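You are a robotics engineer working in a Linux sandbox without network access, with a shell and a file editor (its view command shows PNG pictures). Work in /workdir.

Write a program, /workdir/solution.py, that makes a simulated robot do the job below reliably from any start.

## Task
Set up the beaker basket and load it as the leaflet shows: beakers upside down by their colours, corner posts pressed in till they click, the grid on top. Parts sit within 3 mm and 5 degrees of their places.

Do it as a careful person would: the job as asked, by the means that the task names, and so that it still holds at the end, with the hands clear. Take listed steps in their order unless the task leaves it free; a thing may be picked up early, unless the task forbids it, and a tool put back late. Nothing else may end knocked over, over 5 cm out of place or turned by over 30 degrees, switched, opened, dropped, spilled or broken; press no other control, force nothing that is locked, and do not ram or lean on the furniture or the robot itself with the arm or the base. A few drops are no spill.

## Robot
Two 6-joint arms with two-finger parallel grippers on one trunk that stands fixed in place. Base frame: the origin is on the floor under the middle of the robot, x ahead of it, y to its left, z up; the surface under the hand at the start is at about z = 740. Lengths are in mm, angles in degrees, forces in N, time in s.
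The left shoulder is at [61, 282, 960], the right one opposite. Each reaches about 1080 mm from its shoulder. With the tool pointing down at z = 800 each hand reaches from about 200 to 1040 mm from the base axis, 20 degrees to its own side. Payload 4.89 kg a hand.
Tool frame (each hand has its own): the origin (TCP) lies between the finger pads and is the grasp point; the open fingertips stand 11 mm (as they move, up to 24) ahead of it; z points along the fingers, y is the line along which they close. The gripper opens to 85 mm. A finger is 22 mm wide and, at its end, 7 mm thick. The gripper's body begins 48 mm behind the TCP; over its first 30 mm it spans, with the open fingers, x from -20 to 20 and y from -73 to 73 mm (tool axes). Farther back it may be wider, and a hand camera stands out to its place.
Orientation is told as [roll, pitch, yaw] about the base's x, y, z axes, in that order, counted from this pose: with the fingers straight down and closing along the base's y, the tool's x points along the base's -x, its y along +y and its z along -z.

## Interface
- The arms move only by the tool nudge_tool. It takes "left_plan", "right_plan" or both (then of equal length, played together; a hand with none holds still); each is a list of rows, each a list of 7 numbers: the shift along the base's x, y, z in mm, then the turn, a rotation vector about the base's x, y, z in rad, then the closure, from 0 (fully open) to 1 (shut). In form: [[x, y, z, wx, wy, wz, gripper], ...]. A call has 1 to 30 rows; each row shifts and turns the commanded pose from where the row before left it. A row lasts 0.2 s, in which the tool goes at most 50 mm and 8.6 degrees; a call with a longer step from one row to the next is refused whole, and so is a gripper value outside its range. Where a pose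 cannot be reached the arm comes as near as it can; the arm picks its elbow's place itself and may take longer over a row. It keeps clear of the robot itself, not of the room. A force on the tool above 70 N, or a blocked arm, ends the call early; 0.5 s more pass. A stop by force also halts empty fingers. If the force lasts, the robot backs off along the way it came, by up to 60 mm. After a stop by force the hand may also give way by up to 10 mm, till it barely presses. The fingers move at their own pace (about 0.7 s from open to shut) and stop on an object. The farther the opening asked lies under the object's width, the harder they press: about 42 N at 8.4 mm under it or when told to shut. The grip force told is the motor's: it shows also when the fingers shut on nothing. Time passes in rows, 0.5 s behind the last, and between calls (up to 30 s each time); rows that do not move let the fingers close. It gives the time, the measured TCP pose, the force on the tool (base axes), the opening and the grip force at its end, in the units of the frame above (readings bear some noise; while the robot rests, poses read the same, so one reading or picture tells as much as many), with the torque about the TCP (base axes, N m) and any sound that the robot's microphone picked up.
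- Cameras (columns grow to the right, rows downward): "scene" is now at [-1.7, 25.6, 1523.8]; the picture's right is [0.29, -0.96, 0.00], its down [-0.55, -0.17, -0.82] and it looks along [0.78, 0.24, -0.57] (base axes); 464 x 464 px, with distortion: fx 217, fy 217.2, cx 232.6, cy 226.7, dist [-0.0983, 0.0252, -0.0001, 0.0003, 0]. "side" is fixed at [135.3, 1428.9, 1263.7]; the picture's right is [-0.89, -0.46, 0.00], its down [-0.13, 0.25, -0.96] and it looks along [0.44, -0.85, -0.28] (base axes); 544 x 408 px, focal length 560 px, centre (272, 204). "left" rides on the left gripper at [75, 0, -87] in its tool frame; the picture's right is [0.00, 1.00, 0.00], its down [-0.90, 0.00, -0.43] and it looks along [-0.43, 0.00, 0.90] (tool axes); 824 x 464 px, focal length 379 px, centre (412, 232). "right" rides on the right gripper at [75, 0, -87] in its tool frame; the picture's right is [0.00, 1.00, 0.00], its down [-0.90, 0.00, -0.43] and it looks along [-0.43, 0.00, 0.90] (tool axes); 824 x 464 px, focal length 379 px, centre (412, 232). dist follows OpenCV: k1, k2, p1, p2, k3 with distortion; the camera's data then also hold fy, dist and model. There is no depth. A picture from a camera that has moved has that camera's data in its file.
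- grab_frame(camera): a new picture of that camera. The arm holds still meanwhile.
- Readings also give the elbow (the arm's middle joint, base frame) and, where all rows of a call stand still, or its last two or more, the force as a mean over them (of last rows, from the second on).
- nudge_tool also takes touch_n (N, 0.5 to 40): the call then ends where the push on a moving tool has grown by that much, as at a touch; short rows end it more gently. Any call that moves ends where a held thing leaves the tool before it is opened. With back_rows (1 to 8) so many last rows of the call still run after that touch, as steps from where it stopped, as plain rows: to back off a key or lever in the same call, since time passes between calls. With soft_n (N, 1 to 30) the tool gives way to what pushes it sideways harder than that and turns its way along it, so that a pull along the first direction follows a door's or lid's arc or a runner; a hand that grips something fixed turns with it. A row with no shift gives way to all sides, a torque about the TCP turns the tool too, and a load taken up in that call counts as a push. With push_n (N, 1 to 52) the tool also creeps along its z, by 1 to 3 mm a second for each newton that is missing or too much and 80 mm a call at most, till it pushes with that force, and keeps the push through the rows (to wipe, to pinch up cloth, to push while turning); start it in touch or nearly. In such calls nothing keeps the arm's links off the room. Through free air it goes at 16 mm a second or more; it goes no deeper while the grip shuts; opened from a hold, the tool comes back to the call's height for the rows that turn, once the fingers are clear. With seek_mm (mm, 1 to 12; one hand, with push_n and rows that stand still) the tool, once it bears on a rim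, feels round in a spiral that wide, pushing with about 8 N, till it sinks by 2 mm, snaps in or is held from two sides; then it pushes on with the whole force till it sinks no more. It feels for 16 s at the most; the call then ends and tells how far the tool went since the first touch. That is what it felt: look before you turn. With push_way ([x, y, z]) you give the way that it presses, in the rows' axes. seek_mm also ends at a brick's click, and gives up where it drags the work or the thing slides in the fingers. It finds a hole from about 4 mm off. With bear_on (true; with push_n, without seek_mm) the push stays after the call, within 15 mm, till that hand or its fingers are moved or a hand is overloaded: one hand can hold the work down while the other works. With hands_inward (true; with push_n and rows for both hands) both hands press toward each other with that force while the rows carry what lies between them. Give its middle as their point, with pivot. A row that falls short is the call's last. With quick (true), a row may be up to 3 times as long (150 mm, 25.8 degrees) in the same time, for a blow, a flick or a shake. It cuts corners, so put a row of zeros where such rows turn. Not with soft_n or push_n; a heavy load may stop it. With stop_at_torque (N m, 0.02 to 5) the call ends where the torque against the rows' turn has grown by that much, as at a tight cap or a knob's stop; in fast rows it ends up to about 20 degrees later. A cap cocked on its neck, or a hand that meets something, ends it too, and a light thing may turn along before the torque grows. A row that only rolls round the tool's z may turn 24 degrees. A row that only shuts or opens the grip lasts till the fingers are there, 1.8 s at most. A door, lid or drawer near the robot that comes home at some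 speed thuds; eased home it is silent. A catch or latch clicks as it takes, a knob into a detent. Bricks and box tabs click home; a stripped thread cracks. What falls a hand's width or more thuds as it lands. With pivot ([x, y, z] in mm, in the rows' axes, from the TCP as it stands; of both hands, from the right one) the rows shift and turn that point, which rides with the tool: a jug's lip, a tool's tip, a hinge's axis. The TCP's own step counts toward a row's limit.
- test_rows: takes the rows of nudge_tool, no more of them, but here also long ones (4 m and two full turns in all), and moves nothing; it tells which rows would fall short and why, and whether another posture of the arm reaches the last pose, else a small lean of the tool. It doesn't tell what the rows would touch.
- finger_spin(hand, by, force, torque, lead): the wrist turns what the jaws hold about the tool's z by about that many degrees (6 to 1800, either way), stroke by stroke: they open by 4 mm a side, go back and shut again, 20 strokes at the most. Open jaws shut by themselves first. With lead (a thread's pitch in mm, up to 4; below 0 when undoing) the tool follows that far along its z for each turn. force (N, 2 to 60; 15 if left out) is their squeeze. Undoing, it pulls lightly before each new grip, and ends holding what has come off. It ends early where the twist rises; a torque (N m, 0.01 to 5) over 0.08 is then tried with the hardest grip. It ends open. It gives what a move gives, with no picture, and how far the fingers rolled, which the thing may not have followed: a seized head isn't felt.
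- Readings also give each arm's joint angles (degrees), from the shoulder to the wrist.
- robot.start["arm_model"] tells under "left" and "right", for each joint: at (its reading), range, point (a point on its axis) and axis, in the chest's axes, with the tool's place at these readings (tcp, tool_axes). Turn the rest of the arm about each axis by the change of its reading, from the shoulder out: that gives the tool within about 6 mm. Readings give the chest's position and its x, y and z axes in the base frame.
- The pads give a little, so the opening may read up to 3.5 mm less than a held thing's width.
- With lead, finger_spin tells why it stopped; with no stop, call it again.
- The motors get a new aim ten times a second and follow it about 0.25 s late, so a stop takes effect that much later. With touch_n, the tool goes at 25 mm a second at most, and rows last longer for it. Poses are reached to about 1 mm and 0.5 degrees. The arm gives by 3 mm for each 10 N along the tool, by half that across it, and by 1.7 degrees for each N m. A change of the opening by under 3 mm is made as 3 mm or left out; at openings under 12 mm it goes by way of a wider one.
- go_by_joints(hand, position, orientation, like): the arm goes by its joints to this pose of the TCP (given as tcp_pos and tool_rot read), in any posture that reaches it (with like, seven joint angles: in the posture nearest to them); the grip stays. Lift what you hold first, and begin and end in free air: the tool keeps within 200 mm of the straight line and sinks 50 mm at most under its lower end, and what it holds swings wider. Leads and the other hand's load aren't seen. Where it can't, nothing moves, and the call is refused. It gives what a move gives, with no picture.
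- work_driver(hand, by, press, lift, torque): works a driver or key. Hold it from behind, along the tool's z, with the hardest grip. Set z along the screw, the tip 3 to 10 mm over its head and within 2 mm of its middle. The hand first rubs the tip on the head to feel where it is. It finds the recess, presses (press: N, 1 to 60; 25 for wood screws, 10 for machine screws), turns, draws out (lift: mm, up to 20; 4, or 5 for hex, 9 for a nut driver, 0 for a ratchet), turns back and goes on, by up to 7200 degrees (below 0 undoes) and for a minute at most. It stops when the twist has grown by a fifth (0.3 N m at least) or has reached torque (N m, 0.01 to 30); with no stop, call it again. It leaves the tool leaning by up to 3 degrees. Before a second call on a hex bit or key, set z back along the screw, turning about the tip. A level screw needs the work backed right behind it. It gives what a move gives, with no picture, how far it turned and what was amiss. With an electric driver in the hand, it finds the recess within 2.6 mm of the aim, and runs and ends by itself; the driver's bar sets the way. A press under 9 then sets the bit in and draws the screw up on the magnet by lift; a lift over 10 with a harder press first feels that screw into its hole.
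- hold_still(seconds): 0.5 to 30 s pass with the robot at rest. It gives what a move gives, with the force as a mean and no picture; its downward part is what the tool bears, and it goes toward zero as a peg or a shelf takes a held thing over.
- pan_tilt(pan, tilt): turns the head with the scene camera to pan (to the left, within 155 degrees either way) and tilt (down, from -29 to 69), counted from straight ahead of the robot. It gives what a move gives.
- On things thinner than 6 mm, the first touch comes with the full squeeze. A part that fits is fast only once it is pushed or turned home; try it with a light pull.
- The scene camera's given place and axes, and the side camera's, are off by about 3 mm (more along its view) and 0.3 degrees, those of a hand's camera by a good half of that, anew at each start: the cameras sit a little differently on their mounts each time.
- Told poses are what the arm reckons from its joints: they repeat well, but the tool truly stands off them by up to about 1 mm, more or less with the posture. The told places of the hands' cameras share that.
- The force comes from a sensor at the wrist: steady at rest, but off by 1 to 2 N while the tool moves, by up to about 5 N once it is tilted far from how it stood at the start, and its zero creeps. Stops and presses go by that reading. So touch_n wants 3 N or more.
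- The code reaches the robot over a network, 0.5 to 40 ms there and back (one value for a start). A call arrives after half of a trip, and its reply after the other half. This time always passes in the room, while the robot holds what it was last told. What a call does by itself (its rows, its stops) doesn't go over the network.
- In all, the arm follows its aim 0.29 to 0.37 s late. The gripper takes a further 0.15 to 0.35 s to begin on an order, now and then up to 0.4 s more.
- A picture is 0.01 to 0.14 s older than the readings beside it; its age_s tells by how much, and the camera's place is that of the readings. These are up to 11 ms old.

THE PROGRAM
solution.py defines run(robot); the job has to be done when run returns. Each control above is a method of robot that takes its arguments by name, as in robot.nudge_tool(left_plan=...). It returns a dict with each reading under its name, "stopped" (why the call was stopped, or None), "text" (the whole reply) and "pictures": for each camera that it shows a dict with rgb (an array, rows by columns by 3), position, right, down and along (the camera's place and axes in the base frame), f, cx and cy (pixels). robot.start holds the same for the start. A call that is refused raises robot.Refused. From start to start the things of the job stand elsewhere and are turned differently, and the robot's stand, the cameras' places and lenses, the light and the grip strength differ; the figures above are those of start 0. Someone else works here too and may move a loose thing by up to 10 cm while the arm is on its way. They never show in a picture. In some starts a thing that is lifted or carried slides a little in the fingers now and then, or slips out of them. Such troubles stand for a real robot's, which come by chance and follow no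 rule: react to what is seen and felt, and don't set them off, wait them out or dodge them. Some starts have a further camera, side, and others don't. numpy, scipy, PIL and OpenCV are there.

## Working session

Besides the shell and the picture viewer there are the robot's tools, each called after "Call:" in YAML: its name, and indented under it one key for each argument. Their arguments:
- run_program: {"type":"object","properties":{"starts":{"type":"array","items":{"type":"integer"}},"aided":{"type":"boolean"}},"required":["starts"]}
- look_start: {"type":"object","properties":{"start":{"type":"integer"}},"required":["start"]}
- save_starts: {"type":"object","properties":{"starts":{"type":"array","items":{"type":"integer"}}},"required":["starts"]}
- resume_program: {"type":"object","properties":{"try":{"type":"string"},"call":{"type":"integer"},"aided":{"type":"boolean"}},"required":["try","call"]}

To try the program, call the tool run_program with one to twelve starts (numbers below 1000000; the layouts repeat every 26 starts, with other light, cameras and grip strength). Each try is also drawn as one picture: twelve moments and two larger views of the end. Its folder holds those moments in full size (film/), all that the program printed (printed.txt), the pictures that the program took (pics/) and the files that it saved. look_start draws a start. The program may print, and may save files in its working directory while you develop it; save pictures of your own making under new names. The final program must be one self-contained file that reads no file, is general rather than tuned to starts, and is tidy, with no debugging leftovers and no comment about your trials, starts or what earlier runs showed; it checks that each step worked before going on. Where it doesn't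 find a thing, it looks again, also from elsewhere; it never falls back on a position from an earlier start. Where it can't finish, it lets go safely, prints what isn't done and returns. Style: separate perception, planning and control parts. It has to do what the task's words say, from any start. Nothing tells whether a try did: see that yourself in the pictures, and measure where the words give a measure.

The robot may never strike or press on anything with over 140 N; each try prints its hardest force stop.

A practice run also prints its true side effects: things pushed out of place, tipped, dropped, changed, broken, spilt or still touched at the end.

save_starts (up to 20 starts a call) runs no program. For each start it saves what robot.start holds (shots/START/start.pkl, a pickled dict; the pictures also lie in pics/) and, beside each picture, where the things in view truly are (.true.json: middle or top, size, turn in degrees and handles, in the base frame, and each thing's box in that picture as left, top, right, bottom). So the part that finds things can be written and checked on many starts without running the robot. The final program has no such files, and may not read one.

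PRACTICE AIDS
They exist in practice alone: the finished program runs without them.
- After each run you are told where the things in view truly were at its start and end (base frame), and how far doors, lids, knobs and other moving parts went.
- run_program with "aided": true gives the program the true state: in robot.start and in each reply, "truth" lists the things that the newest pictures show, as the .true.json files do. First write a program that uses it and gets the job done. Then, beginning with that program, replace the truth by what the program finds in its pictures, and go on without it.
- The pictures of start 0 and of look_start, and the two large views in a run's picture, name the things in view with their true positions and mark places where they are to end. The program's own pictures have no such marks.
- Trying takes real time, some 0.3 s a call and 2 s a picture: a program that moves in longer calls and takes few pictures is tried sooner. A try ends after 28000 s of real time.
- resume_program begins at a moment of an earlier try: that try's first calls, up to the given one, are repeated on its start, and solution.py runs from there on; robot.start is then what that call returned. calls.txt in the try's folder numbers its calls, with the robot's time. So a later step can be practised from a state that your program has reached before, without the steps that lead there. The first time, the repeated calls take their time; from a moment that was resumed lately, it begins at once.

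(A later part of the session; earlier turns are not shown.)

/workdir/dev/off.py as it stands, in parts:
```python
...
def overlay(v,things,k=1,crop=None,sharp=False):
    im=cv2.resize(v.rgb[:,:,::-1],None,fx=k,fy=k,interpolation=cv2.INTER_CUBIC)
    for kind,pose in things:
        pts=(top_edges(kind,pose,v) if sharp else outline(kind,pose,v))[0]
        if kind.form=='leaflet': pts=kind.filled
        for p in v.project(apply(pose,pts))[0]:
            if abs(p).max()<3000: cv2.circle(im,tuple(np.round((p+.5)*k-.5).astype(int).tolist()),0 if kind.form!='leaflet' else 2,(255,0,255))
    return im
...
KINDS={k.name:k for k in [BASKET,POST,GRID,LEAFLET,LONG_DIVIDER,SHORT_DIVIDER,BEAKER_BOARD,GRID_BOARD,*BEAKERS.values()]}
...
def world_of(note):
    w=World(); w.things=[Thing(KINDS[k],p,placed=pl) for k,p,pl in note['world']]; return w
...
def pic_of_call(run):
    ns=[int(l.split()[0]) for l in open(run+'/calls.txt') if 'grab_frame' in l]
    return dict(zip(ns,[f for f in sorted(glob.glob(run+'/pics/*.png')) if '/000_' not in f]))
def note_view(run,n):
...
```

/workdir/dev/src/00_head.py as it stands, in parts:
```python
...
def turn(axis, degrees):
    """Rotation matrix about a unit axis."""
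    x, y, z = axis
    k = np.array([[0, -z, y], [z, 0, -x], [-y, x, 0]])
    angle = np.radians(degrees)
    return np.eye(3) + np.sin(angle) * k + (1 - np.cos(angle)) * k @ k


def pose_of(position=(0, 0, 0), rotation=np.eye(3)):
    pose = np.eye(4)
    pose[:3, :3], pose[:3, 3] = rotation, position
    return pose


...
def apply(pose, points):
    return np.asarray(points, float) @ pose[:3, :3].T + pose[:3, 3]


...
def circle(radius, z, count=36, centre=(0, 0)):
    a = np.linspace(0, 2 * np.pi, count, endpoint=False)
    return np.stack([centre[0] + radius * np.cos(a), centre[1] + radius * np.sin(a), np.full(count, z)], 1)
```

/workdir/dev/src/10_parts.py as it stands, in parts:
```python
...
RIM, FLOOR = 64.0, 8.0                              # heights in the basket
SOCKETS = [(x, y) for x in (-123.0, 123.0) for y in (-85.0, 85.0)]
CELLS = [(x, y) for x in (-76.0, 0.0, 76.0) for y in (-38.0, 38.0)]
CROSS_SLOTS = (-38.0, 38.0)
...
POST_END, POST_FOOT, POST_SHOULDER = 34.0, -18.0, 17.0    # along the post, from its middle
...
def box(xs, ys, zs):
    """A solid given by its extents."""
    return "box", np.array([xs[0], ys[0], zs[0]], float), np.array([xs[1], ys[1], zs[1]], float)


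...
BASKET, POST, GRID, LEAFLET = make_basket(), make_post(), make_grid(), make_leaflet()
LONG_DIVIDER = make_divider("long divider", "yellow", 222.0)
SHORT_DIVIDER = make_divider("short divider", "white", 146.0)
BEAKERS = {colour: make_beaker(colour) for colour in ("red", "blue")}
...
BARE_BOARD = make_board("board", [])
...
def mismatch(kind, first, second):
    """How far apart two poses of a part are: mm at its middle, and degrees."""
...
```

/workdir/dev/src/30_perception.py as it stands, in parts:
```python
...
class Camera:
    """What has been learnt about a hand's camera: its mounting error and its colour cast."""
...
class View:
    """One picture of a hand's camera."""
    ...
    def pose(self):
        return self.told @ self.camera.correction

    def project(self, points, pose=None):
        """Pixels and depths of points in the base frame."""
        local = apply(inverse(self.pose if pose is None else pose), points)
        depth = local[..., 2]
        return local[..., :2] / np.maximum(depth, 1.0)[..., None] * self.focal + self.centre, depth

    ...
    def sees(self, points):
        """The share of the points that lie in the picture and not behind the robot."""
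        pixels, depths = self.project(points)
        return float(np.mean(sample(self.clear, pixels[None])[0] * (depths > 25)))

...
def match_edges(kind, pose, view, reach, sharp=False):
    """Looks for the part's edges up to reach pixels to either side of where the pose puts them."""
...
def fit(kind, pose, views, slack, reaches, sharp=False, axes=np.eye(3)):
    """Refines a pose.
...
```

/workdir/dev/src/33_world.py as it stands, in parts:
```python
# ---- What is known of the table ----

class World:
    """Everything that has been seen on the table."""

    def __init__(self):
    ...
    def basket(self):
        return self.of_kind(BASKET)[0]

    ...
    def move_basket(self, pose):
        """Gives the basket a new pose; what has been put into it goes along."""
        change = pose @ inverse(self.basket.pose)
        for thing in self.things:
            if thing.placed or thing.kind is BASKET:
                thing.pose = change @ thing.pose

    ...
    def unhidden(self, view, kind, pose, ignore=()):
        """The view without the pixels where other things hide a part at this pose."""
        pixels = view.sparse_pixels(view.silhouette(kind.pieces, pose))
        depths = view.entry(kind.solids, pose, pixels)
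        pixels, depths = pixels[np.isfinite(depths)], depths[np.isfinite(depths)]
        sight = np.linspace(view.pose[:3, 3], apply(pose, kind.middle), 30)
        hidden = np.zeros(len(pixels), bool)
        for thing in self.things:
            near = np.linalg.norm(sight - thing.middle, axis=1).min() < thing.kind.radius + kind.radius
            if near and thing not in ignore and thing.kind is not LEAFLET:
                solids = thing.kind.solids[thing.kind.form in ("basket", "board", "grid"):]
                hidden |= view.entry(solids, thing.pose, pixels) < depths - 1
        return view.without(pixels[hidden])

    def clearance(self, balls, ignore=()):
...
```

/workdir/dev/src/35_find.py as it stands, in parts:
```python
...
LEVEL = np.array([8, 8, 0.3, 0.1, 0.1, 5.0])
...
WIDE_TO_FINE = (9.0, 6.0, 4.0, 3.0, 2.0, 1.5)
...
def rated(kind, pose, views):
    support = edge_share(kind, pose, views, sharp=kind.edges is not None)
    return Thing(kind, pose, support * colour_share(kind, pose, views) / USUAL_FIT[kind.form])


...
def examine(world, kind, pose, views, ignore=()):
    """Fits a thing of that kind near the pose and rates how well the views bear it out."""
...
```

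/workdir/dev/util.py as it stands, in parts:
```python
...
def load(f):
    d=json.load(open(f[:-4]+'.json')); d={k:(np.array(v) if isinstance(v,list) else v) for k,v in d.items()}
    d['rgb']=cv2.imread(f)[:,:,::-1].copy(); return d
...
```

```bash
cd /workdir && sed -n 85,120p runs/011_start52/printed.txt | cut -c1-200; echo ......; grep -n "" runs/011_start61/printed.txt | sed -n 75,200p | cut -c1-160; ls runs/011_start52
```

```text
287 track_basket 2 basket q1.23 (true-est -0.1 0.8 0.0 y0.1 t-0.0)
287 misplaced True d1.3 a6.3 corner post q1.01 (true-est 1.4 1.5 0.3 y0.0 t-6.3)
294 track_basket 3 basket q0.94 (true-est -0.3 0.6 0.0 y0.1 t-0.0)
294 misplaced False d1.6 a3.3 corner post q1.12 (true-est 0.2 0.3 2.6 y0.0 t-3.3)
297 is_still_there True d0.5 corner post q0.85 (true-est 0.0 -0.0 1.0 y0.0 t-0.0)
300 press 20 [711.4 383.1 866.8] F[-1.9, 0.2, 19.7] w8.0
   # 301 ['heard: snap']
301 press 35 [711.6 383.1 862.3] F[-5.6, 0.3, 32.5] w8.0
Trouble: the left hand fell short of its aim.
309 track_basket 3 basket q0.94 (true-est 0.3 0.5 0.0 y0.3 t-0.0)
309 misplaced False d0.6 a0.4 red beaker q0.67 (true-est -0.5 0.4 -0.0 y0.0 t-0.4)
309 misplaced False d0.4 a0.5 red beaker q0.80 (true-est -0.5 0.1 -0.2 y0.0 t-0.5)
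309 misplaced False d0.5 a0.1 blue beaker q0.64 (true-est -0.4 0.4 -0.7 y0.0 t-0.1)
309 misplaced False d1.1 a0.5 blue beaker q0.61 (true-est 0.2 -0.1 -1.6 y0.0 t-0.5)
309 misplaced False d0.9 a0.6 red beaker q0.62 (true-est -0.1 0.5 -0.5 y0.0 t-0.6)
309 misplaced False d1.2 a0.5 red beaker q0.71 (true-est 0.6 -0.2 -1.4 y0.0 t-0.5)
309 misplaced False d2.1 a2.6 corner post q1.09 (true-est -0.5 0.2 2.0 y0.0 t-2.6)
317 look_around [710.6 382.6 822. ] lacking []
321 locate left True corner post q0.88 (true-est -0.5 -0.4 0.3 y0.0 t-0.0)
324 is_still_there True d0.8 corner post q1.00 (true-est 0.2 -0.1 0.3 y0.0 t-0.0)
332 track_basket 2 basket q1.22 (true-est 0.1 0.3 0.0 y0.3 t-0.0)
332 measure_hold 2 corner post slid 0.0 0.0 q1.17 (true-est 0.6 -0.3 -1.3 y0.0 t-0.1)
334 lower True left [-0.1  0.1  2.1] lean 45 (true-est -0.3 -0.2 -1.1 y0.0 t-0.1)
338 track_basket 2 basket q1.21 (true-est 0.3 0.2 0.0 y0.2 t-0.0)
338 misplaced True d2.4 a7.5 corner post q0.85 (true-est 2.0 -0.7 0.7 y0.0 t-7.5)
345 track_basket 3 basket q0.93 (true-est 0.2 0.4 0.0 y0.3 t-0.0)
345 misplaced True d1.0 a4.0 corner post q1.09 (true-est -0.4 -1.0 1.3 y0.0 t-4.0)
349 locate left True corner post q0.95 (true-est 0.1 -1.2 1.6 y0.0 t-4.7)
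352 is_still_there True d0.2 corner post q0.94 (true-est 0.3 -1.1 1.6 y0.0 t-4.7)
360 track_basket 2 basket q0.82 (true-est 0.7 0.2 0.0 y0.3 t-0.0)
360 measure_hold 2 corner post slid 2.1 4.7 q0.54 (true-est 0.2 0.1 -0.0 y0.0 t-0.5)
362 lower True left [-0.6 -0.4  1.5] lean 5 (true-est 0.5 -0.0 -0.5 y0.0 t-0.3)
366 track_basket 2 basket q0.82 (true-est 0.7 0.4 0.0 y0.3 t-0.0)
366 misplaced True d2.7 a5.6 corner post q1.06 (true-est 0.3 1.3 3.3 y0.0 t-5.6)
373 track_basket 3 basket q0.93 (true-est 0.3 0.5 0.0 y0.3 t-0.0)
373 misplaced True d2.6 a5.8 corner post q1.00 (true-est 2.0 1.2 0.6 y0.0 t-5.8)
......
75:259 misplaced False d0.8 a0.4 blue beaker q0.60 (true-est -0.2 0.8 -0.9 y0.0 t-0.4)
76:259 misplaced False d1.0 a0.5 red beaker q0.80 (true-est -0.8 1.4 0.1 y0.0 t-0.5)
77:259 misplaced False d0.4 a0.5 red beaker q0.80 (true-est -0.3 0.4 -0.7 y0.0 t-0.5)
78:264 locate right True corner post q1.16 (true-est 0.2 0.4 0.0 y0.0 t1.0)
79:267 is_still_there True d1.9 corner post q1.14 (true-est 2.1 0.1 0.1 y0.0 t1.0)
80:275 track_basket 2 basket q0.97 (true-est -0.6 1.8 0.0 y0.4 t-0.0)
81:275 measure_hold 2 corner post slid 0.0 0.0 q0.97 (true-est -1.4 0.7 1.5 y0.0 t0.8)
82:277 lower True right [-0.1  0.  -0.1] lean 36 (true-est -0.2 0.5 1.1 y0.0 t0.9)
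83:281 track_basket 2 basket q1.02 (true-est -0.6 1.8 0.0 y0.4 t-0.0)
84:281 misplaced True d1.4 a3.6 corner post q1.15 (true-est 0.1 0.3 1.3 y0.0 t-3.6)
85:288 track_basket 3 basket q0.93 (true-est 0.1 1.3 0.0 y0.4 t-0.0)
86:288 misplaced True d1.0 a4.0 corner post q1.14 (true-est 1.2 0.4 1.1 y0.0 t-4.0)
87:292 locate left True corner post q0.99 (true-est 1.4 0.6 1.3 y0.0 t-4.3)
88:295 is_still_there True d0.1 corner post q1.21 (true-est 1.5 0.6 1.3 y0.0 t-4.3)
89:303 track_basket 2 basket q1.02 (true-est -0.1 0.5 0.0 y0.3 t-0.0)
90:303 measure_hold 2 corner post slid 4.2 5.1 q0.65 (true-est 2.2 -0.3 -2.2 y0.0 t-1.0)
91:307 lower True left [-0.3 -0.4  3.5] lean 5 (true-est 1.6 0.8 -2.5 y0.0 t0.9)
92:311 track_basket 2 basket q1.03 (true-est -0.4 1.1 0.0 y0.2 t-0.0)
93:311 misplaced True d3.0 a178.5 corner post q1.37 (true-est -0.1 0.3 3.8 y0.0 t-178.5)
94:317 track_basket 3 basket q0.93 (true-est -0.3 1.3 0.0 y0.2 t-0.0)
95:317 misplaced False d1.5 a0.3 corner post q1.07 (true-est 0.4 1.0 -0.5 y0.0 t-0.3)
96:320 is_still_there True d1.4 corner post q1.19 (true-est -0.4 0.4 1.0 y0.0 t-0.0)
97:   # 323 ['heard: snap']
98:323 press 20 [862.1  52.8 865.9] F[-3.9, 2.8, 18.9] w8.1
99:Trouble: the left hand fell short of its aim.
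100:331 track_basket 3 basket q0.93 (true-est -0.4 0.5 0.0 y0.2 t-0.0)
101:331 misplaced False d0.6 a0.0 red beaker q0.81 (true-est 0.6 0.9 -0.7 y0.0 t-0.0)
102:331 misplaced False d0.6 a0.5 red beaker q0.74 (true-est -0.6 1.1 -0.1 y0.0 t-0.5)
103:331 misplaced False d0.4 a0.2 blue beaker q0.62 (true-est -0.4 0.9 -0.7 y0.0 t-0.2)
104:331 misplaced False d0.9 a0.3 blue beaker q0.60 (true-est -0.6 0.9 -1.2 y0.0 t-0.3)
105:331 misplaced False d1.1 a0.6 red beaker q0.76 (true-est -1.2 1.4 0.2 y0.0 t-0.6)
106:331 misplaced False d0.6 a0.5 red beaker q0.83 (true-est -0.6 0.5 -1.0 y0.0 t-0.5)
107:331 misplaced False d1.0 a2.1 corner post q1.19 (true-est 1.3 0.5 0.4 y0.0 t-2.1)
108:339 look_around [862.2  52.  822. ] lacking []
109:343 locate left True corner post q0.79 (true-est 0.2 0.2 0.0 y0.0 t0.0)
110:346 is_still_there True d0.8 corner post q0.95 (true-est 0.8 -0.4 0.0 y0.0 t-0.0)
111:354 track_basket 2 basket q0.95 (true-est -0.2 1.1 0.0 y0.1 t-0.0)
112:354 measure_hold 2 corner post slid 1.3 0.2 q1.04 (true-est 0.4 0.5 0.6 y0.0 t-0.2)
113:356 lower True left [-0.2  0.2  0.8] lean 63 (true-est 0.2 0.3 0.1 y0.0 t-0.2)
114:360 track_basket 2 basket q0.94 (true-est -0.1 1.6 0.0 y-0.1 t-0.0)
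115:360 misplaced False d1.1 a1.3 corner post q1.21 (true-est -0.0 0.4 1.3 y0.0 t-1.3)
116:364 is_still_there True d1.2 corner post q1.13 (true-est -0.3 0.4 1.0 y0.0 t-0.0)
117:   # 367 ['heard: snap']
118:367 press 20 [679.9 288.4 865.8] F[-5.6, 4.3, 17.7] w8.1
119:Trouble: the left hand fell short of its aim.
120:375 track_basket 3 basket q0.91 (true-est -0.5 1.2 0.0 y0.1 t-0.0)
121:375 misplaced False d0.6 a0.3 red beaker q0.78 (true-est 0.2 1.5 -0.5 y0.0 t-0.3)
122:375 misplaced False d1.0 a1.2 red beaker q0.81 (true-est -0.5 1.0 -0.4 y0.0 t-1.2)
123:375 misplaced False d0.5 a0.3 blue beaker q0.61 (true-est 0.5 1.5 -0.9 y0.0 t-0.3)
124:375 misplaced False d0.7 a0.4 blue beaker q0.59 (true-est 0.4 0.6 -1.1 y0.0 t-0.4)
125:375 misplaced False d1.0 a0.5 red beaker q0.76 (true-est -0.9 1.0 0.1 y0.0 t-0.5)
126:375 misplaced False d0.7 a0.4 red beaker q0.86 (true-est -0.4 0.2 -1.1 y0.0 t-0.4)
127:375 misplaced False d0.9 a2.0 corner post q1.18 (true-est 0.7 1.2 0.7 y0.0 t-2.0)
128:375 misplaced False d0.4 a0.5 corner post q1.15 (true-est -0.3 0.5 0.4 y0.0 t-0.5)
129:383 look_around [679.6 287.6 822. ] lacking []
130:383 transfer RELAY [681.4  11.  749. ] to [ 780.  -144.3  779.3]
131:388 locate right True corner post q1.33 (true-est -0.2 0.7 0.1 y0.0 t-0.0)
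132:388 transfer RELAY [681.2  10.3 748.9] to [ 780.  -144.3  779.3]
133:391 is_still_there True d1.4 corner post q1.31 (true-est 1.0 1.5 0.1 y0.0 t0.0)
134:   # 396 ['heard: thud', 'stopped in row 12 (right hand): the held thing left the tool; the commanded pose is now the measured one']
135:Trouble: the part slipped out of the fingers.
136:404 track_basket 3 basket q0.91 (true-est -0.7 1.3 0.0 y0.1 t-0.0)
137:404 misplaced False d0.6 a0.2 red beaker q0.79 (true-est 0.0 1.6 -0.7 y0.0 t-0.2)
138:404 misplaced False d0.8 a0.5 red beaker q0.76 (true-est -0.2 1.1 0.1 y0.0 t-0.5)
139:404 misplaced False d0.9 a0.1 blue beaker q0.65 (true-est 0.3 1.8 -1.4 y0.0 t-0.1)
140:404 misplaced False d0.8 a0.3 blue beaker q0.61 (true-est 0.1 0.8 -1.1 y0.0 t-0.3)
141:404 misplaced False d1.2 a0.6 red beaker q0.75 (true-est -1.2 1.3 0.3 y0.0 t-0.6)
142:404 misplaced False d0.6 a0.4 red beaker q0.86 (true-est -0.7 0.5 -1.0 y0.0 t-0.4)
143:404 misplaced False d1.0 a0.5 corner post q1.09 (true-est 0.1 1.6 -1.0 y0.0 t-0.5)
144:404 misplaced False d0.7 a0.5 corner post q1.19 (true-est -0.5 0.6 0.6 y0.0 t-0.5)
145:413 look_around [ 780.3 -144.2  903.4] lacking []
146:418 locate left True corner post q0.88 (true-est -0.7 1.5 0.0 y0.0 t0.0)
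147:421 is_still_there True d1.0 corner post q1.04 (true-est -0.0 0.7 0.0 y0.0 t-0.0)
148:429 track_basket 2 basket q1.15 (true-est -1.0 0.8 0.0 y0.0 t-0.0)
149:429 measure_hold 2 corner post slid 0.0 0.0 q1.15 (true-est 0.3 0.4 0.8 y0.0 t-0.2)
150:431 lower True left [-0.2  0.3  0.7] lean 45 (true-est 0.7 -0.2 0.3 y0.0 t-0.2)
151:435 track_basket 2 basket q1.10 (true-est -1.2 0.7 0.0 y0.1 t-0.0)
152:435 misplaced True d1.3 a4.9 corner post q0.98 (true-est 1.4 -0.6 0.2 y0.0 t-4.9)
153:442 track_basket 3 basket q0.91 (true-est -0.7 1.3 0.0 y0.0 t-0.0)
154:442 misplaced False d1.8 a0.3 corner post q1.13 (true-est 0.5 0.5 -0.8 y0.0 t-0.3)
155:446 is_still_there True d0.8 corner post q1.07 (true-est -0.0 0.6 1.0 y0.0 t-0.0)
156:   # 449 ['heard: snap']
157:449 press 20 [693.4  42.7 865.6] F[-5.1, -1.7, 18.7] w8.1
158:Trouble: the right hand fell short of its aim.
159:458 track_basket 3 basket q0.91 (true-est -0.0 1.1 0.0 y-0.1 t-0.0)
160:458 misplaced False d0.6 a0.2 red beaker q0.78 (true-est -0.4 1.4 -0.4 y0.0 t-0.2)
161:458 misplaced False d0.4 a0.5 red beaker q0.77 (true-est -0.4 0.9 -0.2 y0.0 t-0.5)
162:458 misplaced False d0.4 a0.2 blue beaker q0.60 (true-est 0.1 1.4 -0.7 y0.0 t-0.2)
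163:458 misplaced False d0.6 a0.3 blue beaker q0.62 (true-est -0.0 0.7 -0.8 y0.0 t-0.3)
164:458 misplaced False d1.2 a0.6 red beaker q0.79 (true-est -1.3 0.9 0.4 y0.0 t-0.6)
165:458 misplaced False d0.3 a0.5 red beaker q0.83 (true-est -0.8 0.2 -0.8 y0.0 t-0.5)
166:458 misplaced False d0.3 a0.8 corner post q1.20 (true-est 0.6 1.3 0.3 y0.0 t-0.8)
167:458 misplaced False d1.5 a3.1 corner post q1.20 (true-est 0.5 0.1 1.5 y0.0 t-3.1)
168:458 misplaced False d0.6 a0.6 corner post q1.13 (true-est -0.4 0.6 0.6 y0.0 t-0.6)
169:466 look_around [693.2  42.5 822. ] lacking []
170:466 transfer RELAY [ 666.6 -110.1  757. ] to [ 754.  -109.   775.3]
171:470 locate left True corner post q0.97 (true-est -0.2 0.1 0.0 y0.0 t0.0)
172:470 transfer RELAY [ 667.2 -110.1  757. ] to [ 754.  -109.   775.3]
173:473 is_still_there True d0.3 corner post q0.91 (true-est -0.4 -0.2 0.0 y0.0 t-0.0)
174:479 measure_hold 1 corner post slid 0.0 0.0 q0.91 (true-est -0.1 0.0 -0.3 y0.0 t0.2)
175:481 lower True left [ 0.3 -0.1  0.6] lean 0 (true-est 0.7 0.0 -0.5 y0.0 t0.1)
176:487 locate left True corner post q0.87 (true-est -0.4 0.7 0.0 y0.0 t0.0)
177:490 is_still_there True d1.3 corner post q0.76 (true-est 0.5 -0.2 0.0 y0.0 t0.0)
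178:498 track_basket 2 basket q0.90 (true-est 0.5 0.7 0.0 y-0.1 t-0.0)
179:498 measure_hold 2 corner post slid 0.0 0.0 q1.08 (true-est -0.4 -0.3 -0.1 y0.0 t-0.2)
180:500 lower True left [-0.2  0.7  1.4] lean 45 (true-est -0.6 -0.4 -0.4 y0.0 t-0.2)
181:504 track_basket 2 basket q0.93 (true-est -0.2 -0.1 0.0 y-0.1 t-0.0)
182:504 misplaced False d1.2 a2.3 corner post q1.10 (true-est 0.4 1.0 1.7 y0.0 t-2.3)
183:508 is_still_there True d0.4 corner post q1.26 (true-est -0.9 0.5 1.0 y0.0 t-0.0)
184:511 press 20 [850.4 297.4 866.3] F[-2.0, 1.9, 19.6] w8.1
185:   # 512 ['heard: snap']
186:512 press 35 [850.5 297.7 861.9] F[-5.5, 2.4, 31.1] w8.1
187:Trouble: the left hand fell short of its aim.
188:520 track_basket 3 basket q0.90 (true-est -0.2 1.2 0.0 y0.2 t-0.0)
189:520 misplaced False d0.9 a0.4 red beaker q0.77 (true-est -0.5 0.7 0.0 y0.0 t-0.4)
190:520 misplaced False d0.8 a0.7 red beaker q0.73 (true-est -0.3 0.7 0.2 y0.0 t-0.7)
191:520 misplaced False d0.3 a0.3 blue beaker q0.64 (true-est -0.1 0.6 -0.5 y0.0 t-0.3)
192:520 misplaced False d0.5 a0.4 blue beaker q0.59 (true-est -0.3 0.4 -0.9 y0.0 t-0.4)
193:520 misplaced False d1.1 a0.6 red beaker q0.77 (true-est -0.8 1.1 0.3 y0.0 t-0.6)
194:520 misplaced False d0.4 a0.5 red beaker q0.84 (true-est -0.3 1.1 -0.8 y0.0 t-0.5)
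195:520 misplaced False d0.9 a2.4 corner post q1.20 (true-est 0.2 0.3 0.7 y0.0 t-2.4)
196:520 misplaced False d1.4 a2.8 corner post q1.07 (true-est 0.8 -0.6 1.1 y0.0 t-2.8)
197:520 misplaced False d1.6 a3.3 corner post q1.12 (true-est -0.4 1.6 1.3 y0.0 t-3.3)
198:520 misplaced True d1.8 a3.6 corner post q0.94 (true-est -0.5 1.1 1.7 y0.0 t-3.6)
199:528 look_around [849.5 297.4 822. ] lacking []
200:532 locate left True corner post q1.12 (true-est 0.1 0.4 0.0 y0.0 t-0.7)
calls.txt
film
film.png
notes.pkl
pics
printed.txt
solution.py
```

```bash
cd /workdir && cat >> dev/off.py <<'EOF'
KINDS['board']=BARE_BOARD
def notes_of(run): return pickle.load(open(run+'/notes.pkl','rb'))
def view_of(run,n,P=None):
    cam=Camera(); cam.correction=n['corr']; cam.cast=n['cast']
    v=View(util.load((P or pic_of_call(run))[n['n']]),cam,n['tool'],n['width'],n['balls'] if n['balls'] is not None else ()); v.n=n['n']; return v
def views_before(run,call,count):
    N=[n for n in notes_of(run)[:-1] if n['n']<=call][-count:]; P=pic_of_call(run)
    w=world_of(N[-1]); w.table=N[-1]['table']
    return [view_of(run,n,P) for n in N],w,N[-1]
def crop_on(v,things,point,half=60,k=4,sharp=False):
    im=overlay(v,things,k,sharp=sharp); c=(v.project(point)[0]*k).astype(int); h=half*k
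    im=cv2.copyMakeBorder(im,h,h,h,h,cv2.BORDER_CONSTANT); c=np.clip(c,0,[im.shape[1]-2*h-1,im.shape[0]-2*h-1])
    return im[c[1]:c[1]+2*h,c[0]:c[0]+2*h]
EOF
cat > /tmp/t1.py <<'EOF'
exec(open('/workdir/dev/off.py').read())
run='/workdir/runs/011_start52'
V,w,n=views_before(run,373,3)
posts=[t for t in w.things if t.kind is POST and t.placed]
rows=[]
for p in posts:
    s=examine(w,POST,p.pose,V,[p]); print(mismatch(POST,p.pose,s.pose),s.quality)
    row=[]
    for v in V:
        u=w.unhidden(v,POST,p.pose,[p]); im=overlay(v,[(POST,s.pose)],4)
        m=match_edges(POST,s.pose,u,2.0)
        for q in m.targets: cv2.circle(im,tuple(np.round((q+.5)*4-.5).astype(int).tolist()),2,(0,255,0))
        c=(v.project(p.middle)[0]*4).astype(int); im=cv2.copyMakeBorder(im,200,200,200,200,0); row.append(im[c[1]:c[1]+400,c[0]:c[0]+400])
    rows.append(np.hstack(row))
cv2.imwrite('/tmp/a.png',np.vstack(rows))
EOF
python3 /tmp/t1.py
```

```text
(2.103103836599728, 2.6720451028148937) 1.130419129230937Traceback (most recent call last):
  File "/tmp/t1.py", line 14, in <module>
    rows.append(np.hstack(row))
                ~~~~~~~~~^^^^^
    return _nx.concatenate(arrs, 1, dtype=dtype, casting=casting)
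           ~~~~~~~~~~~~~~~^^^^^^^^^^^^^^^^^^^^^^^^^^^^^^^^^^^^^^^
ValueError: all the input array dimensions except for the concatenation axis must match exactly, but along dimension 0, the array at index 0 has size 400 and the array at index 2 has size 0
```

View /tmp/a.png

```text
The path /tmp/a.png does not exist. Please provide a valid path.
```

```bash
cd /workdir && cat >> dev/off.py <<'EOF'
def cut(im,c,h):
    M=np.float32([[1,0,h-c[0]],[0,1,h-c[1]]]); return cv2.warpAffine(im,M,(2*h,2*h),flags=cv2.INTER_NEAREST)
def show_match(w,v,kind,pose,ignore=(),k=4,h=200,extra=()):
    u=w.unhidden(v,kind,pose,ignore); im=overlay(v,[(kind,pose),*extra],k)
    for q in match_edges(kind,pose,u,2.0).targets: cv2.circle(im,tuple(np.round((q+.5)*k-.5).astype(int).tolist()),2,(0,255,0))
    return cut(im,v.project(apply(pose,kind.middle))[0]*k,h)
EOF
cat > /tmp/t1.py <<'EOF'
exec(open('/workdir/dev/off.py').read())
run='/workdir/runs/011_start52'
V,w,n=views_before(run,373,3)
posts=[t for t in w.things if t.kind is POST and t.placed]
rows=[]
for p in posts:
    s=examine(w,POST,p.pose,V,[p]); print(mismatch(POST,p.pose,s.pose),s.quality)
    rows.append(np.hstack([show_match(w,v,POST,s.pose,[p]) for v in V]))
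rows.append(cv2.resize(np.hstack([v.rgb[:,:,::-1] for v in V]),(1200,225)))
cv2.imwrite('/tmp/a.png',np.vstack(rows))
EOF
python3 /tmp/t1.py
```

```text
(2.103103836599728, 2.6720451028148937) 1.130419129230937
(4.339358675149756, 7.0179110890773595) 0.07625191984042315
```

View /tmp/a.png

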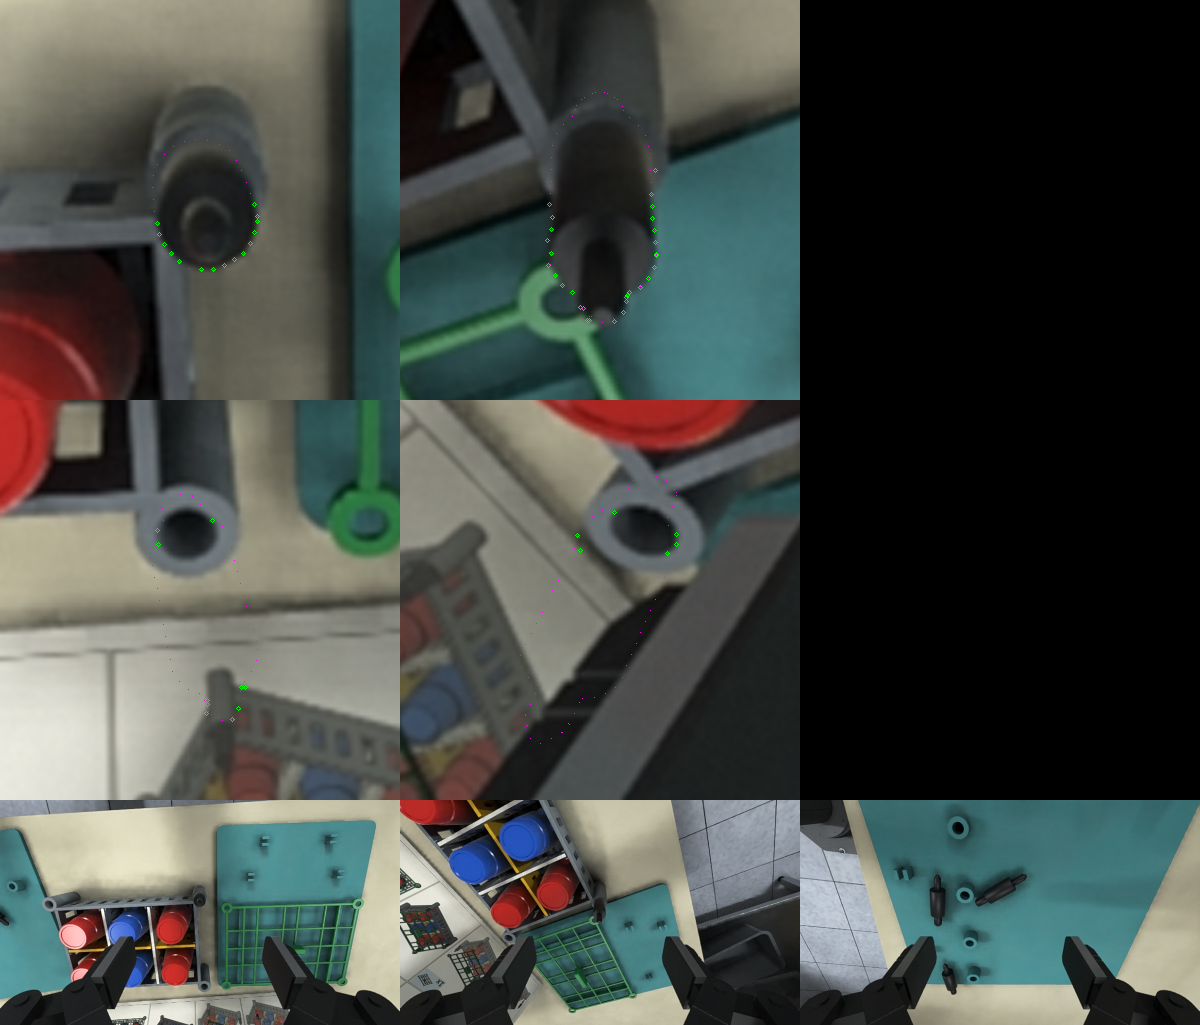

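```bash
cd /workdir && ls runs/011_start52/pics | grep png | tr '\n' ' ' | cut -c1-2500; echo; grep -c grab_frame runs/011_start52/calls.txt; sed -n 296,304p runs/011_start52/calls.txt | cut -c1-400; du -sh runs/011_start52; df -h /workdir | tail -1
```

```text
000_left.png 000_right.png 000_scene.png 000_side.png 003_right.png 006_right.png 008_right.png 010_right.png 014_left.png 016_left.png 019_left.png 021_left.png 023_left.png 026_left.png 028_left.png 031_left.png 033_left.png 035_left.png 038_left.png 040_left.png 045_right.png 047_right.png 049_right.png 053_left.png 056_left.png 059_left.png 070_right.png 071_left.png 077_left.png 078_right.png 082_left.png 084_left.png 087_left.png 089_left.png 092_left.png 095_left.png 1001_left.png 1003_left.png 1005_left.png 1007_left.png 1009_left.png 1011_left.png 1014_left.png 1016_left.png 1018_left.png 1020_left.png 1022_left.png 1024_left.png 1026_left.png 1029_left.png 1031_left.png 1033_left.png 1035_left.png 1037_left.png 1039_left.png 104_right.png 105_left.png 111_left.png 112_right.png 115_left.png 118_left.png 120_left.png 122_left.png 125_left.png 128_left.png 136_right.png 137_left.png 143_left.png 144_right.png 147_left.png 150_left.png 152_left.png 155_left.png 157_left.png 160_left.png 168_right.png 169_left.png 175_left.png 176_right.png 180_left.png 182_left.png 185_left.png 193_right.png 194_left.png 200_left.png 201_right.png 204_right.png 206_right.png 210_right.png 217_left.png 218_right.png 224_left.png 225_right.png 228_left.png 230_left.png 234_left.png 241_right.png 242_left.png 248_left.png 249_right.png 252_left.png 254_left.png 257_left.png 265_right.png 266_left.png 272_left.png 273_right.png 276_left.png 278_left.png 281_left.png 289_right.png 290_left.png 295_left.png 296_right.png 300_left.png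 302_left.png 304_left.png 307_right.png 309_right.png 312_right.png 320_left.png 321_right.png 326_left.png 327_right.png 330_left.png 332_left.png 335_left.png 338_left.png 346_left.png 348_left.png 350_left.png 352_left.png 355_left.png 357_left.png 359_left.png 361_left.png 363_left.png 366_left.png 374_right.png 375_left.png 380_left.png 381_right.png 384_left.png 386_left.png 388_left.png 390_left.png 392_left.png 396_left.png 403_right.png 404_left.png 409_left.png 410_right.png 413_left.png 415_left.png 418_left.png 420_left.png 422_left.png 425_left.png 432_right.png 433_left.png 439_left.png 440_right.png 443_left.png 445_left.png 447_left.png 449_left.png 451_left.png 454_left.png 462_right.png 463_left.png 468_left.png 469_right.png 473_left.png 480_left.png 482_left.png 484_left.png 486_left.png 488_left.png 491_left.png 493_left.png 495_left.png 497_left.png 500_left.png 507_right.png 508_left.png 517_left.png 519_left.png 521_le

377
296 666.4 s nudge_tool
297 666.4 s grab_frame
298 669.4 s nudge_tool
299 671.3 s nudge_tool
300 672.7 s nudge_tool
301 674.1 s nudge_tool
302 676.5 s nudge_tool
303 678.2 s nudge_tool
304 681.9 s nudge_tool
198M	runs/011_start52
/dev/vda        252G  2.6G   79G   4% /
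```

```bash
cd /workdir && python3 - <<'EOF'
import re
s=open('dev/off.py').read()
s=s.replace("return dict(zip(ns,[f for f in sorted(glob.glob(run+'/pics/*.png')) if '/000_' not in f]))","return dict(zip(ns,[f for f in sorted(glob.glob(run+'/pics/*.png'),key=lambda f:int(os.path.basename(f).split('_')[0])) if '/000_' not in f]))")
open('dev/off.py','w').write(s)
EOF
python3 /tmp/t1.py
```

```text
(2.4489959243235924, 3.3828223386515237) 1.1789788892366229
(2.0138132725850437, 5.150083867344963) 1.030497042306703
```

View /tmp/a.png

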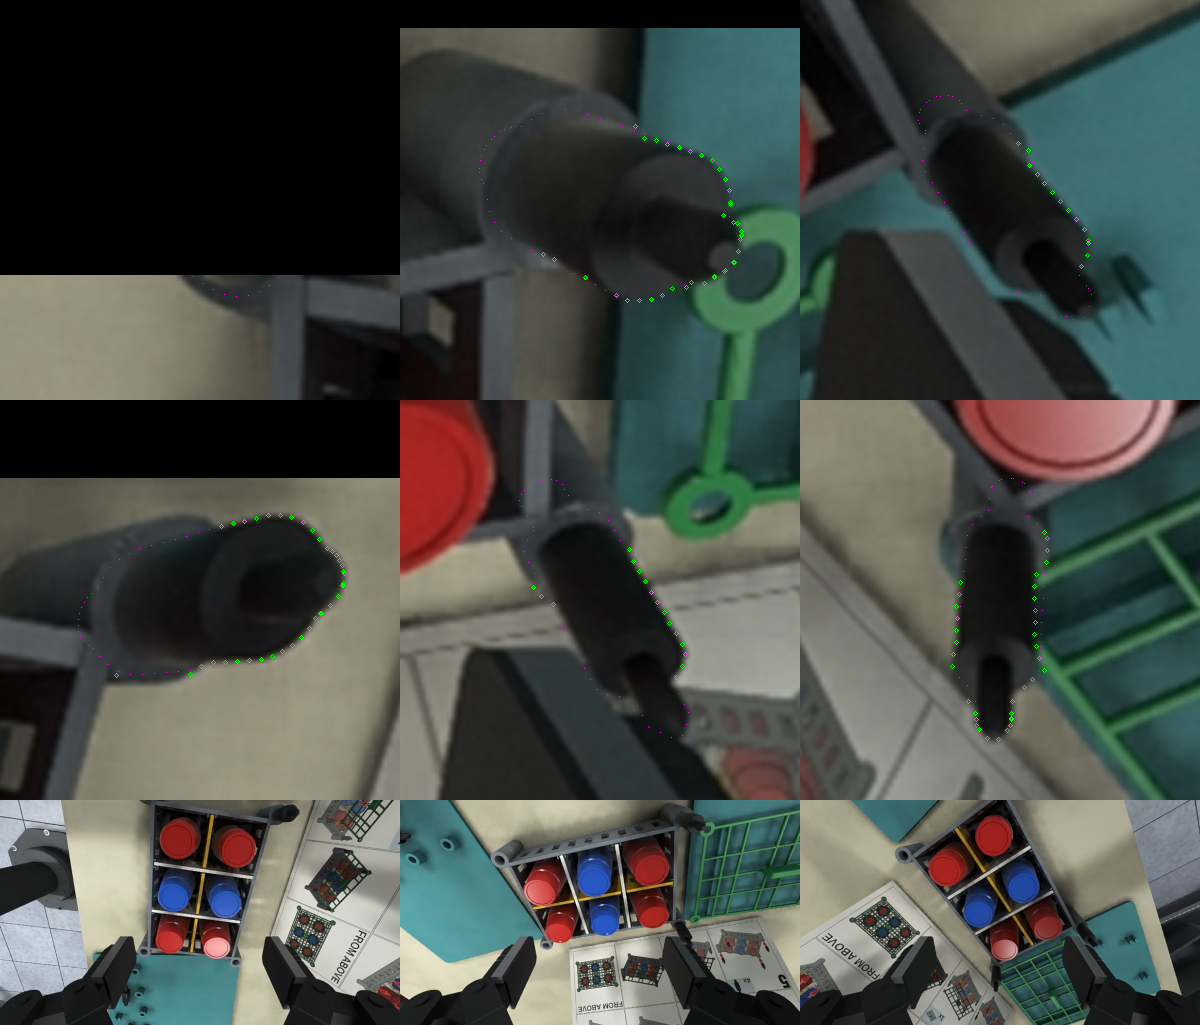

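```bash
cd /workdir && cat > dev/t_seat.py <<'EOF'
exec(open('/workdir/dev/off.py').read())
run=sys.argv[1]; last=int(sys.argv[2])
lines=open(run+'/printed.txt').read().split('\n')
calls={}
for l in lines:
    p=l.split()
    if len(p)>2 and p[1]=='track_basket': calls[int(p[0])]=int(p[2])
mis=sorted({int(l.split()[0]) for l in lines if ' misplaced ' in l})
cols='red red blue blue red red'.split()
seats=[(LONG_DIVIDER,pose_of((0,0,FLOOR)))]+[(SHORT_DIVIDER,pose_of((x,0,FLOOR),turn(Z,90))) for x in CROSS_SLOTS]+[(BEAKERS[c],pose_of((*cell,FLOOR))) for cell,c in zip(CELLS,cols)]+[(POST,pose_of((*s,RIM-POST_FOOT))) for s in SOCKETS]
out=[]
for c in mis:
    if c>last: break
    V,w,n=views_before(run,c,calls[c])
    b=examine(w,BASKET,w.basket.pose,V,[w.basket]); w.move_basket(b.pose)
    for kind,sp in seats:
        goal=w.basket.pose@sp; mid=apply(goal,kind.middle)
        name={'beaker':'juice beaker'}.get(kind.form,kind.name)
        ts=[t for t in n['truth'] if t['name']==name]
        t=min(ts,key=lambda t:np.linalg.norm(t['centre']-mid)) if ts else None
        there=t is not None and np.linalg.norm(t['centre']-mid)<15
        ign=[x for x in w.things if x.kind is kind and np.linalg.norm(x.middle-mid)<15]
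        U=[w.unhidden(v,kind,goal,ign) for v in V]
        vis=max(u.sees(apply(goal,kind.filled)) for u in U)
        s=rated(kind,fit(kind,goal,U,LEVEL,WIDE_TO_FINE[1:]),U)
        f=examine(w,kind,goal,V,ign)
        err=np.linalg.norm((t['centre']-s.middle)[:2]) if there else -1
        out.append((c,calls[c],kind.name,there,vis,s.quality,mismatch(kind,goal,s.pose)[0],err,f.quality,*mismatch(kind,goal,f.pose),sum(x.placed and x.kind.form=='beaker' for x in w.things)))
pickle.dump(out,open('/tmp/seat_%s.pkl'%run[-2:],'wb'))
EOF
export OMP_NUM_THREADS=1; (time python3 dev/t_seat.py runs/011_start52 440) 2>&1 | tail -4 & (python3 dev/t_seat.py runs/011_start61 525) ; wait
cat > /tmp/t2.py <<'EOF'
import pickle,numpy as np
np.set_printoptions(precision=2,suppress=True,linewidth=200)
D=sum((pickle.load(open('/tmp/seat_%s.pkl'%r,'rb')) for r in ('52','61')),[])
for k in sorted({d[2] for d in D}):
  for nv in (2,3):
    for th in (True,False):
        R=np.array([d[4:11] for d in D if d[2]==k and d[1]==nv and d[3]==th and not('divider' in k and d[11]) and d[4]>0.2])
        if len(R): print(k,nv,th,len(R),'q',np.percentile(R[:,1],[0,10,50,100]),'d',np.percentile(R[:,2],[50,100]),'err',np.percentile(R[:,3],[50,90,100]),'free-q',np.percentile(R[:,4]-R[:,1],[0,50,100]))
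EOF
python3 /tmp/t2.py
```

```text
real	1m6.895s
user	1m3.649s
sys	0m2.304s
blue beaker 2 True 37 q [0.31 0.55 0.74 1.04] d [0.67 3.11] err [0.75 1.61 3.11] free-q [-0.11  0.    0.14]
blue beaker 2 False 16 q [0.   0.   0.   0.01] d [0.   2.11] err [-1. -1. -1.] free-q [0. 0. 0.]
blue beaker 3 True 32 q [0.58 0.59 0.61 0.65] d [0.41 0.73] err [0.67 1.43 1.69] free-q [-0.02  0.    0.03]
blue beaker 3 False 10 q [0. 0. 0. 0.] d [0. 0.] err [-1. -1. -1.] free-q [0. 0. 0.]
corner post 2 True 16 q [0.57 0.99 1.11 1.28] d [0.67 1.93] err [0.46 1.4  1.63] free-q [-0.16  0.02  0.2 ]
corner post 2 False 74 q [0.   0.   0.02 0.31] d [2.68 5.88] err [-1. -1. -1.] free-q [-0.01  0.    0.16]
corner post 3 True 27 q [0.99 1.   1.08 1.25] d [0.22 1.01] err [0.76 1.51 1.79] free-q [-0.18  0.04  0.13]
corner post 3 False 57 q [0.01 0.02 0.03 0.09] d [3.21 4.1 ] err [-1. -1. -1.] free-q [-0.04  0.    0.01]
long divider 2 True 6 q [1.24 1.26 1.3  1.34] d [0.47 1.31] err [0.6  1.12 1.14] free-q [-0.01 -0.    0.04]
long divider 3 True 5 q [1.2  1.2  1.22 1.25] d [0.47 0.5 ] err [0.59 0.61 0.62] free-q [-0.03 -0.02  0.  ]
red beaker 2 True 54 q [0.14 0.61 0.76 1.08] d [0.69 5.59] err [0.96 2.71 6.34] free-q [-0.12 -0.    0.17]
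red beaker 2 False 50 q [0. 0. 0. 0.] d [0. 0.] err [-1. -1. -1.] free-q [0. 0. 0.]
red beaker 3 True 64 q [0.63 0.68 0.78 0.86] d [0.59 1.2 ] err [0.82 1.5  1.7 ] free-q [-0.06 -0.01  0.05]
red beaker 3 False 20 q [0. 0. 0. 0.] d [0. 0.] err [-1. -1. -1.] free-q [0. 0. 0.]
short divider 2 True 6 q [0.6  0.64 0.72 0.92] d [0.56 0.72] err [0.77 1.1  1.13] free-q [-0.26  0.01  0.03]
short divider 2 False 6 q [0.01 0.01 0.06 0.12] d [5.27 7.86] err [-1. -1. -1.] free-q [-0.    0.01  0.08]
short divider 3 True 5 q [0.75 0.76 0.8  0.87] d [0.57 0.73] err [0.58 1.26 1.34] free-q [-0.01 -0.01  0.01]
short divider 3 False 5 q [0.02 0.02 0.03 0.07] d [4.66 6.1 ] err [-1. -1. -1.] free-q [0.01 0.02 0.11]
```

```bash
cd /workdir && python3 - <<'EOF'
def sub(f,a,b):
    s=open(f).read(); assert s.count(a)==1,(f,a,s.count(a)); open(f,'w').write(s.replace(a,b))
sub('dev/src/33_world.py','''                solids = thing.kind.solids[thing.kind.form in ("basket", "board", "grid"):]
''','''                solids = thing.kind.solids[thing.kind.form in ("basket", "board", "grid"):]
                if thing.kind is BASKET and kind.form == "beaker":
                    solids = solids + [BASKET_SHADE]
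''')
sub('dev/src/33_world.py','''# ---- What is known of the table ----
''','''# ---- What is known of the table ----

BASKET_SHADE = box((-112, 112), (-74, 74), (0, RIM - 22))     # too dark to make out a beaker in

''')
EOF
export OMP_NUM_THREADS=1; (python3 dev/t_seat.py runs/011_start52 440) 2>&1 | tail -4 & (python3 dev/t_seat.py runs/011_start61 525) ; wait; python3 /tmp/t2.py | grep beaker
```

```text
blue beaker 2 True 37 q [0.32 0.6  0.81 1.04] d [0.67 3.11] err [0.75 1.6  3.18] free-q [-0.06  0.01  0.15]
blue beaker 2 False 16 q [0.   0.   0.   0.01] d [0.   2.11] err [-1. -1. -1.] free-q [0. 0. 0.]
blue beaker 3 True 32 q [0.74 0.78 0.81 0.88] d [0.41 0.7 ] err [0.65 1.43 1.7 ] free-q [-0.07 -0.    0.04]
blue beaker 3 False 10 q [0. 0. 0. 0.] d [0. 0.] err [-1. -1. -1.] free-q [0. 0. 0.]
red beaker 2 True 54 q [0.14 0.64 0.78 1.08] d [0.72 6.37] err [0.95 2.7  6.9 ] free-q [-0.24 -0.    0.24]
red beaker 2 False 50 q [0. 0. 0. 0.] d [0. 0.] err [-1. -1. -1.] free-q [0. 0. 0.]
red beaker 3 True 64 q [0.68 0.73 0.81 0.88] d [0.61 1.14] err [0.81 1.51 1.74] free-q [-0.07 -0.01  0.05]
red beaker 3 False 20 q [0. 0. 0. 0.] d [0. 0.] err [-1. -1. -1.] free-q [0. 0. 0.]
```

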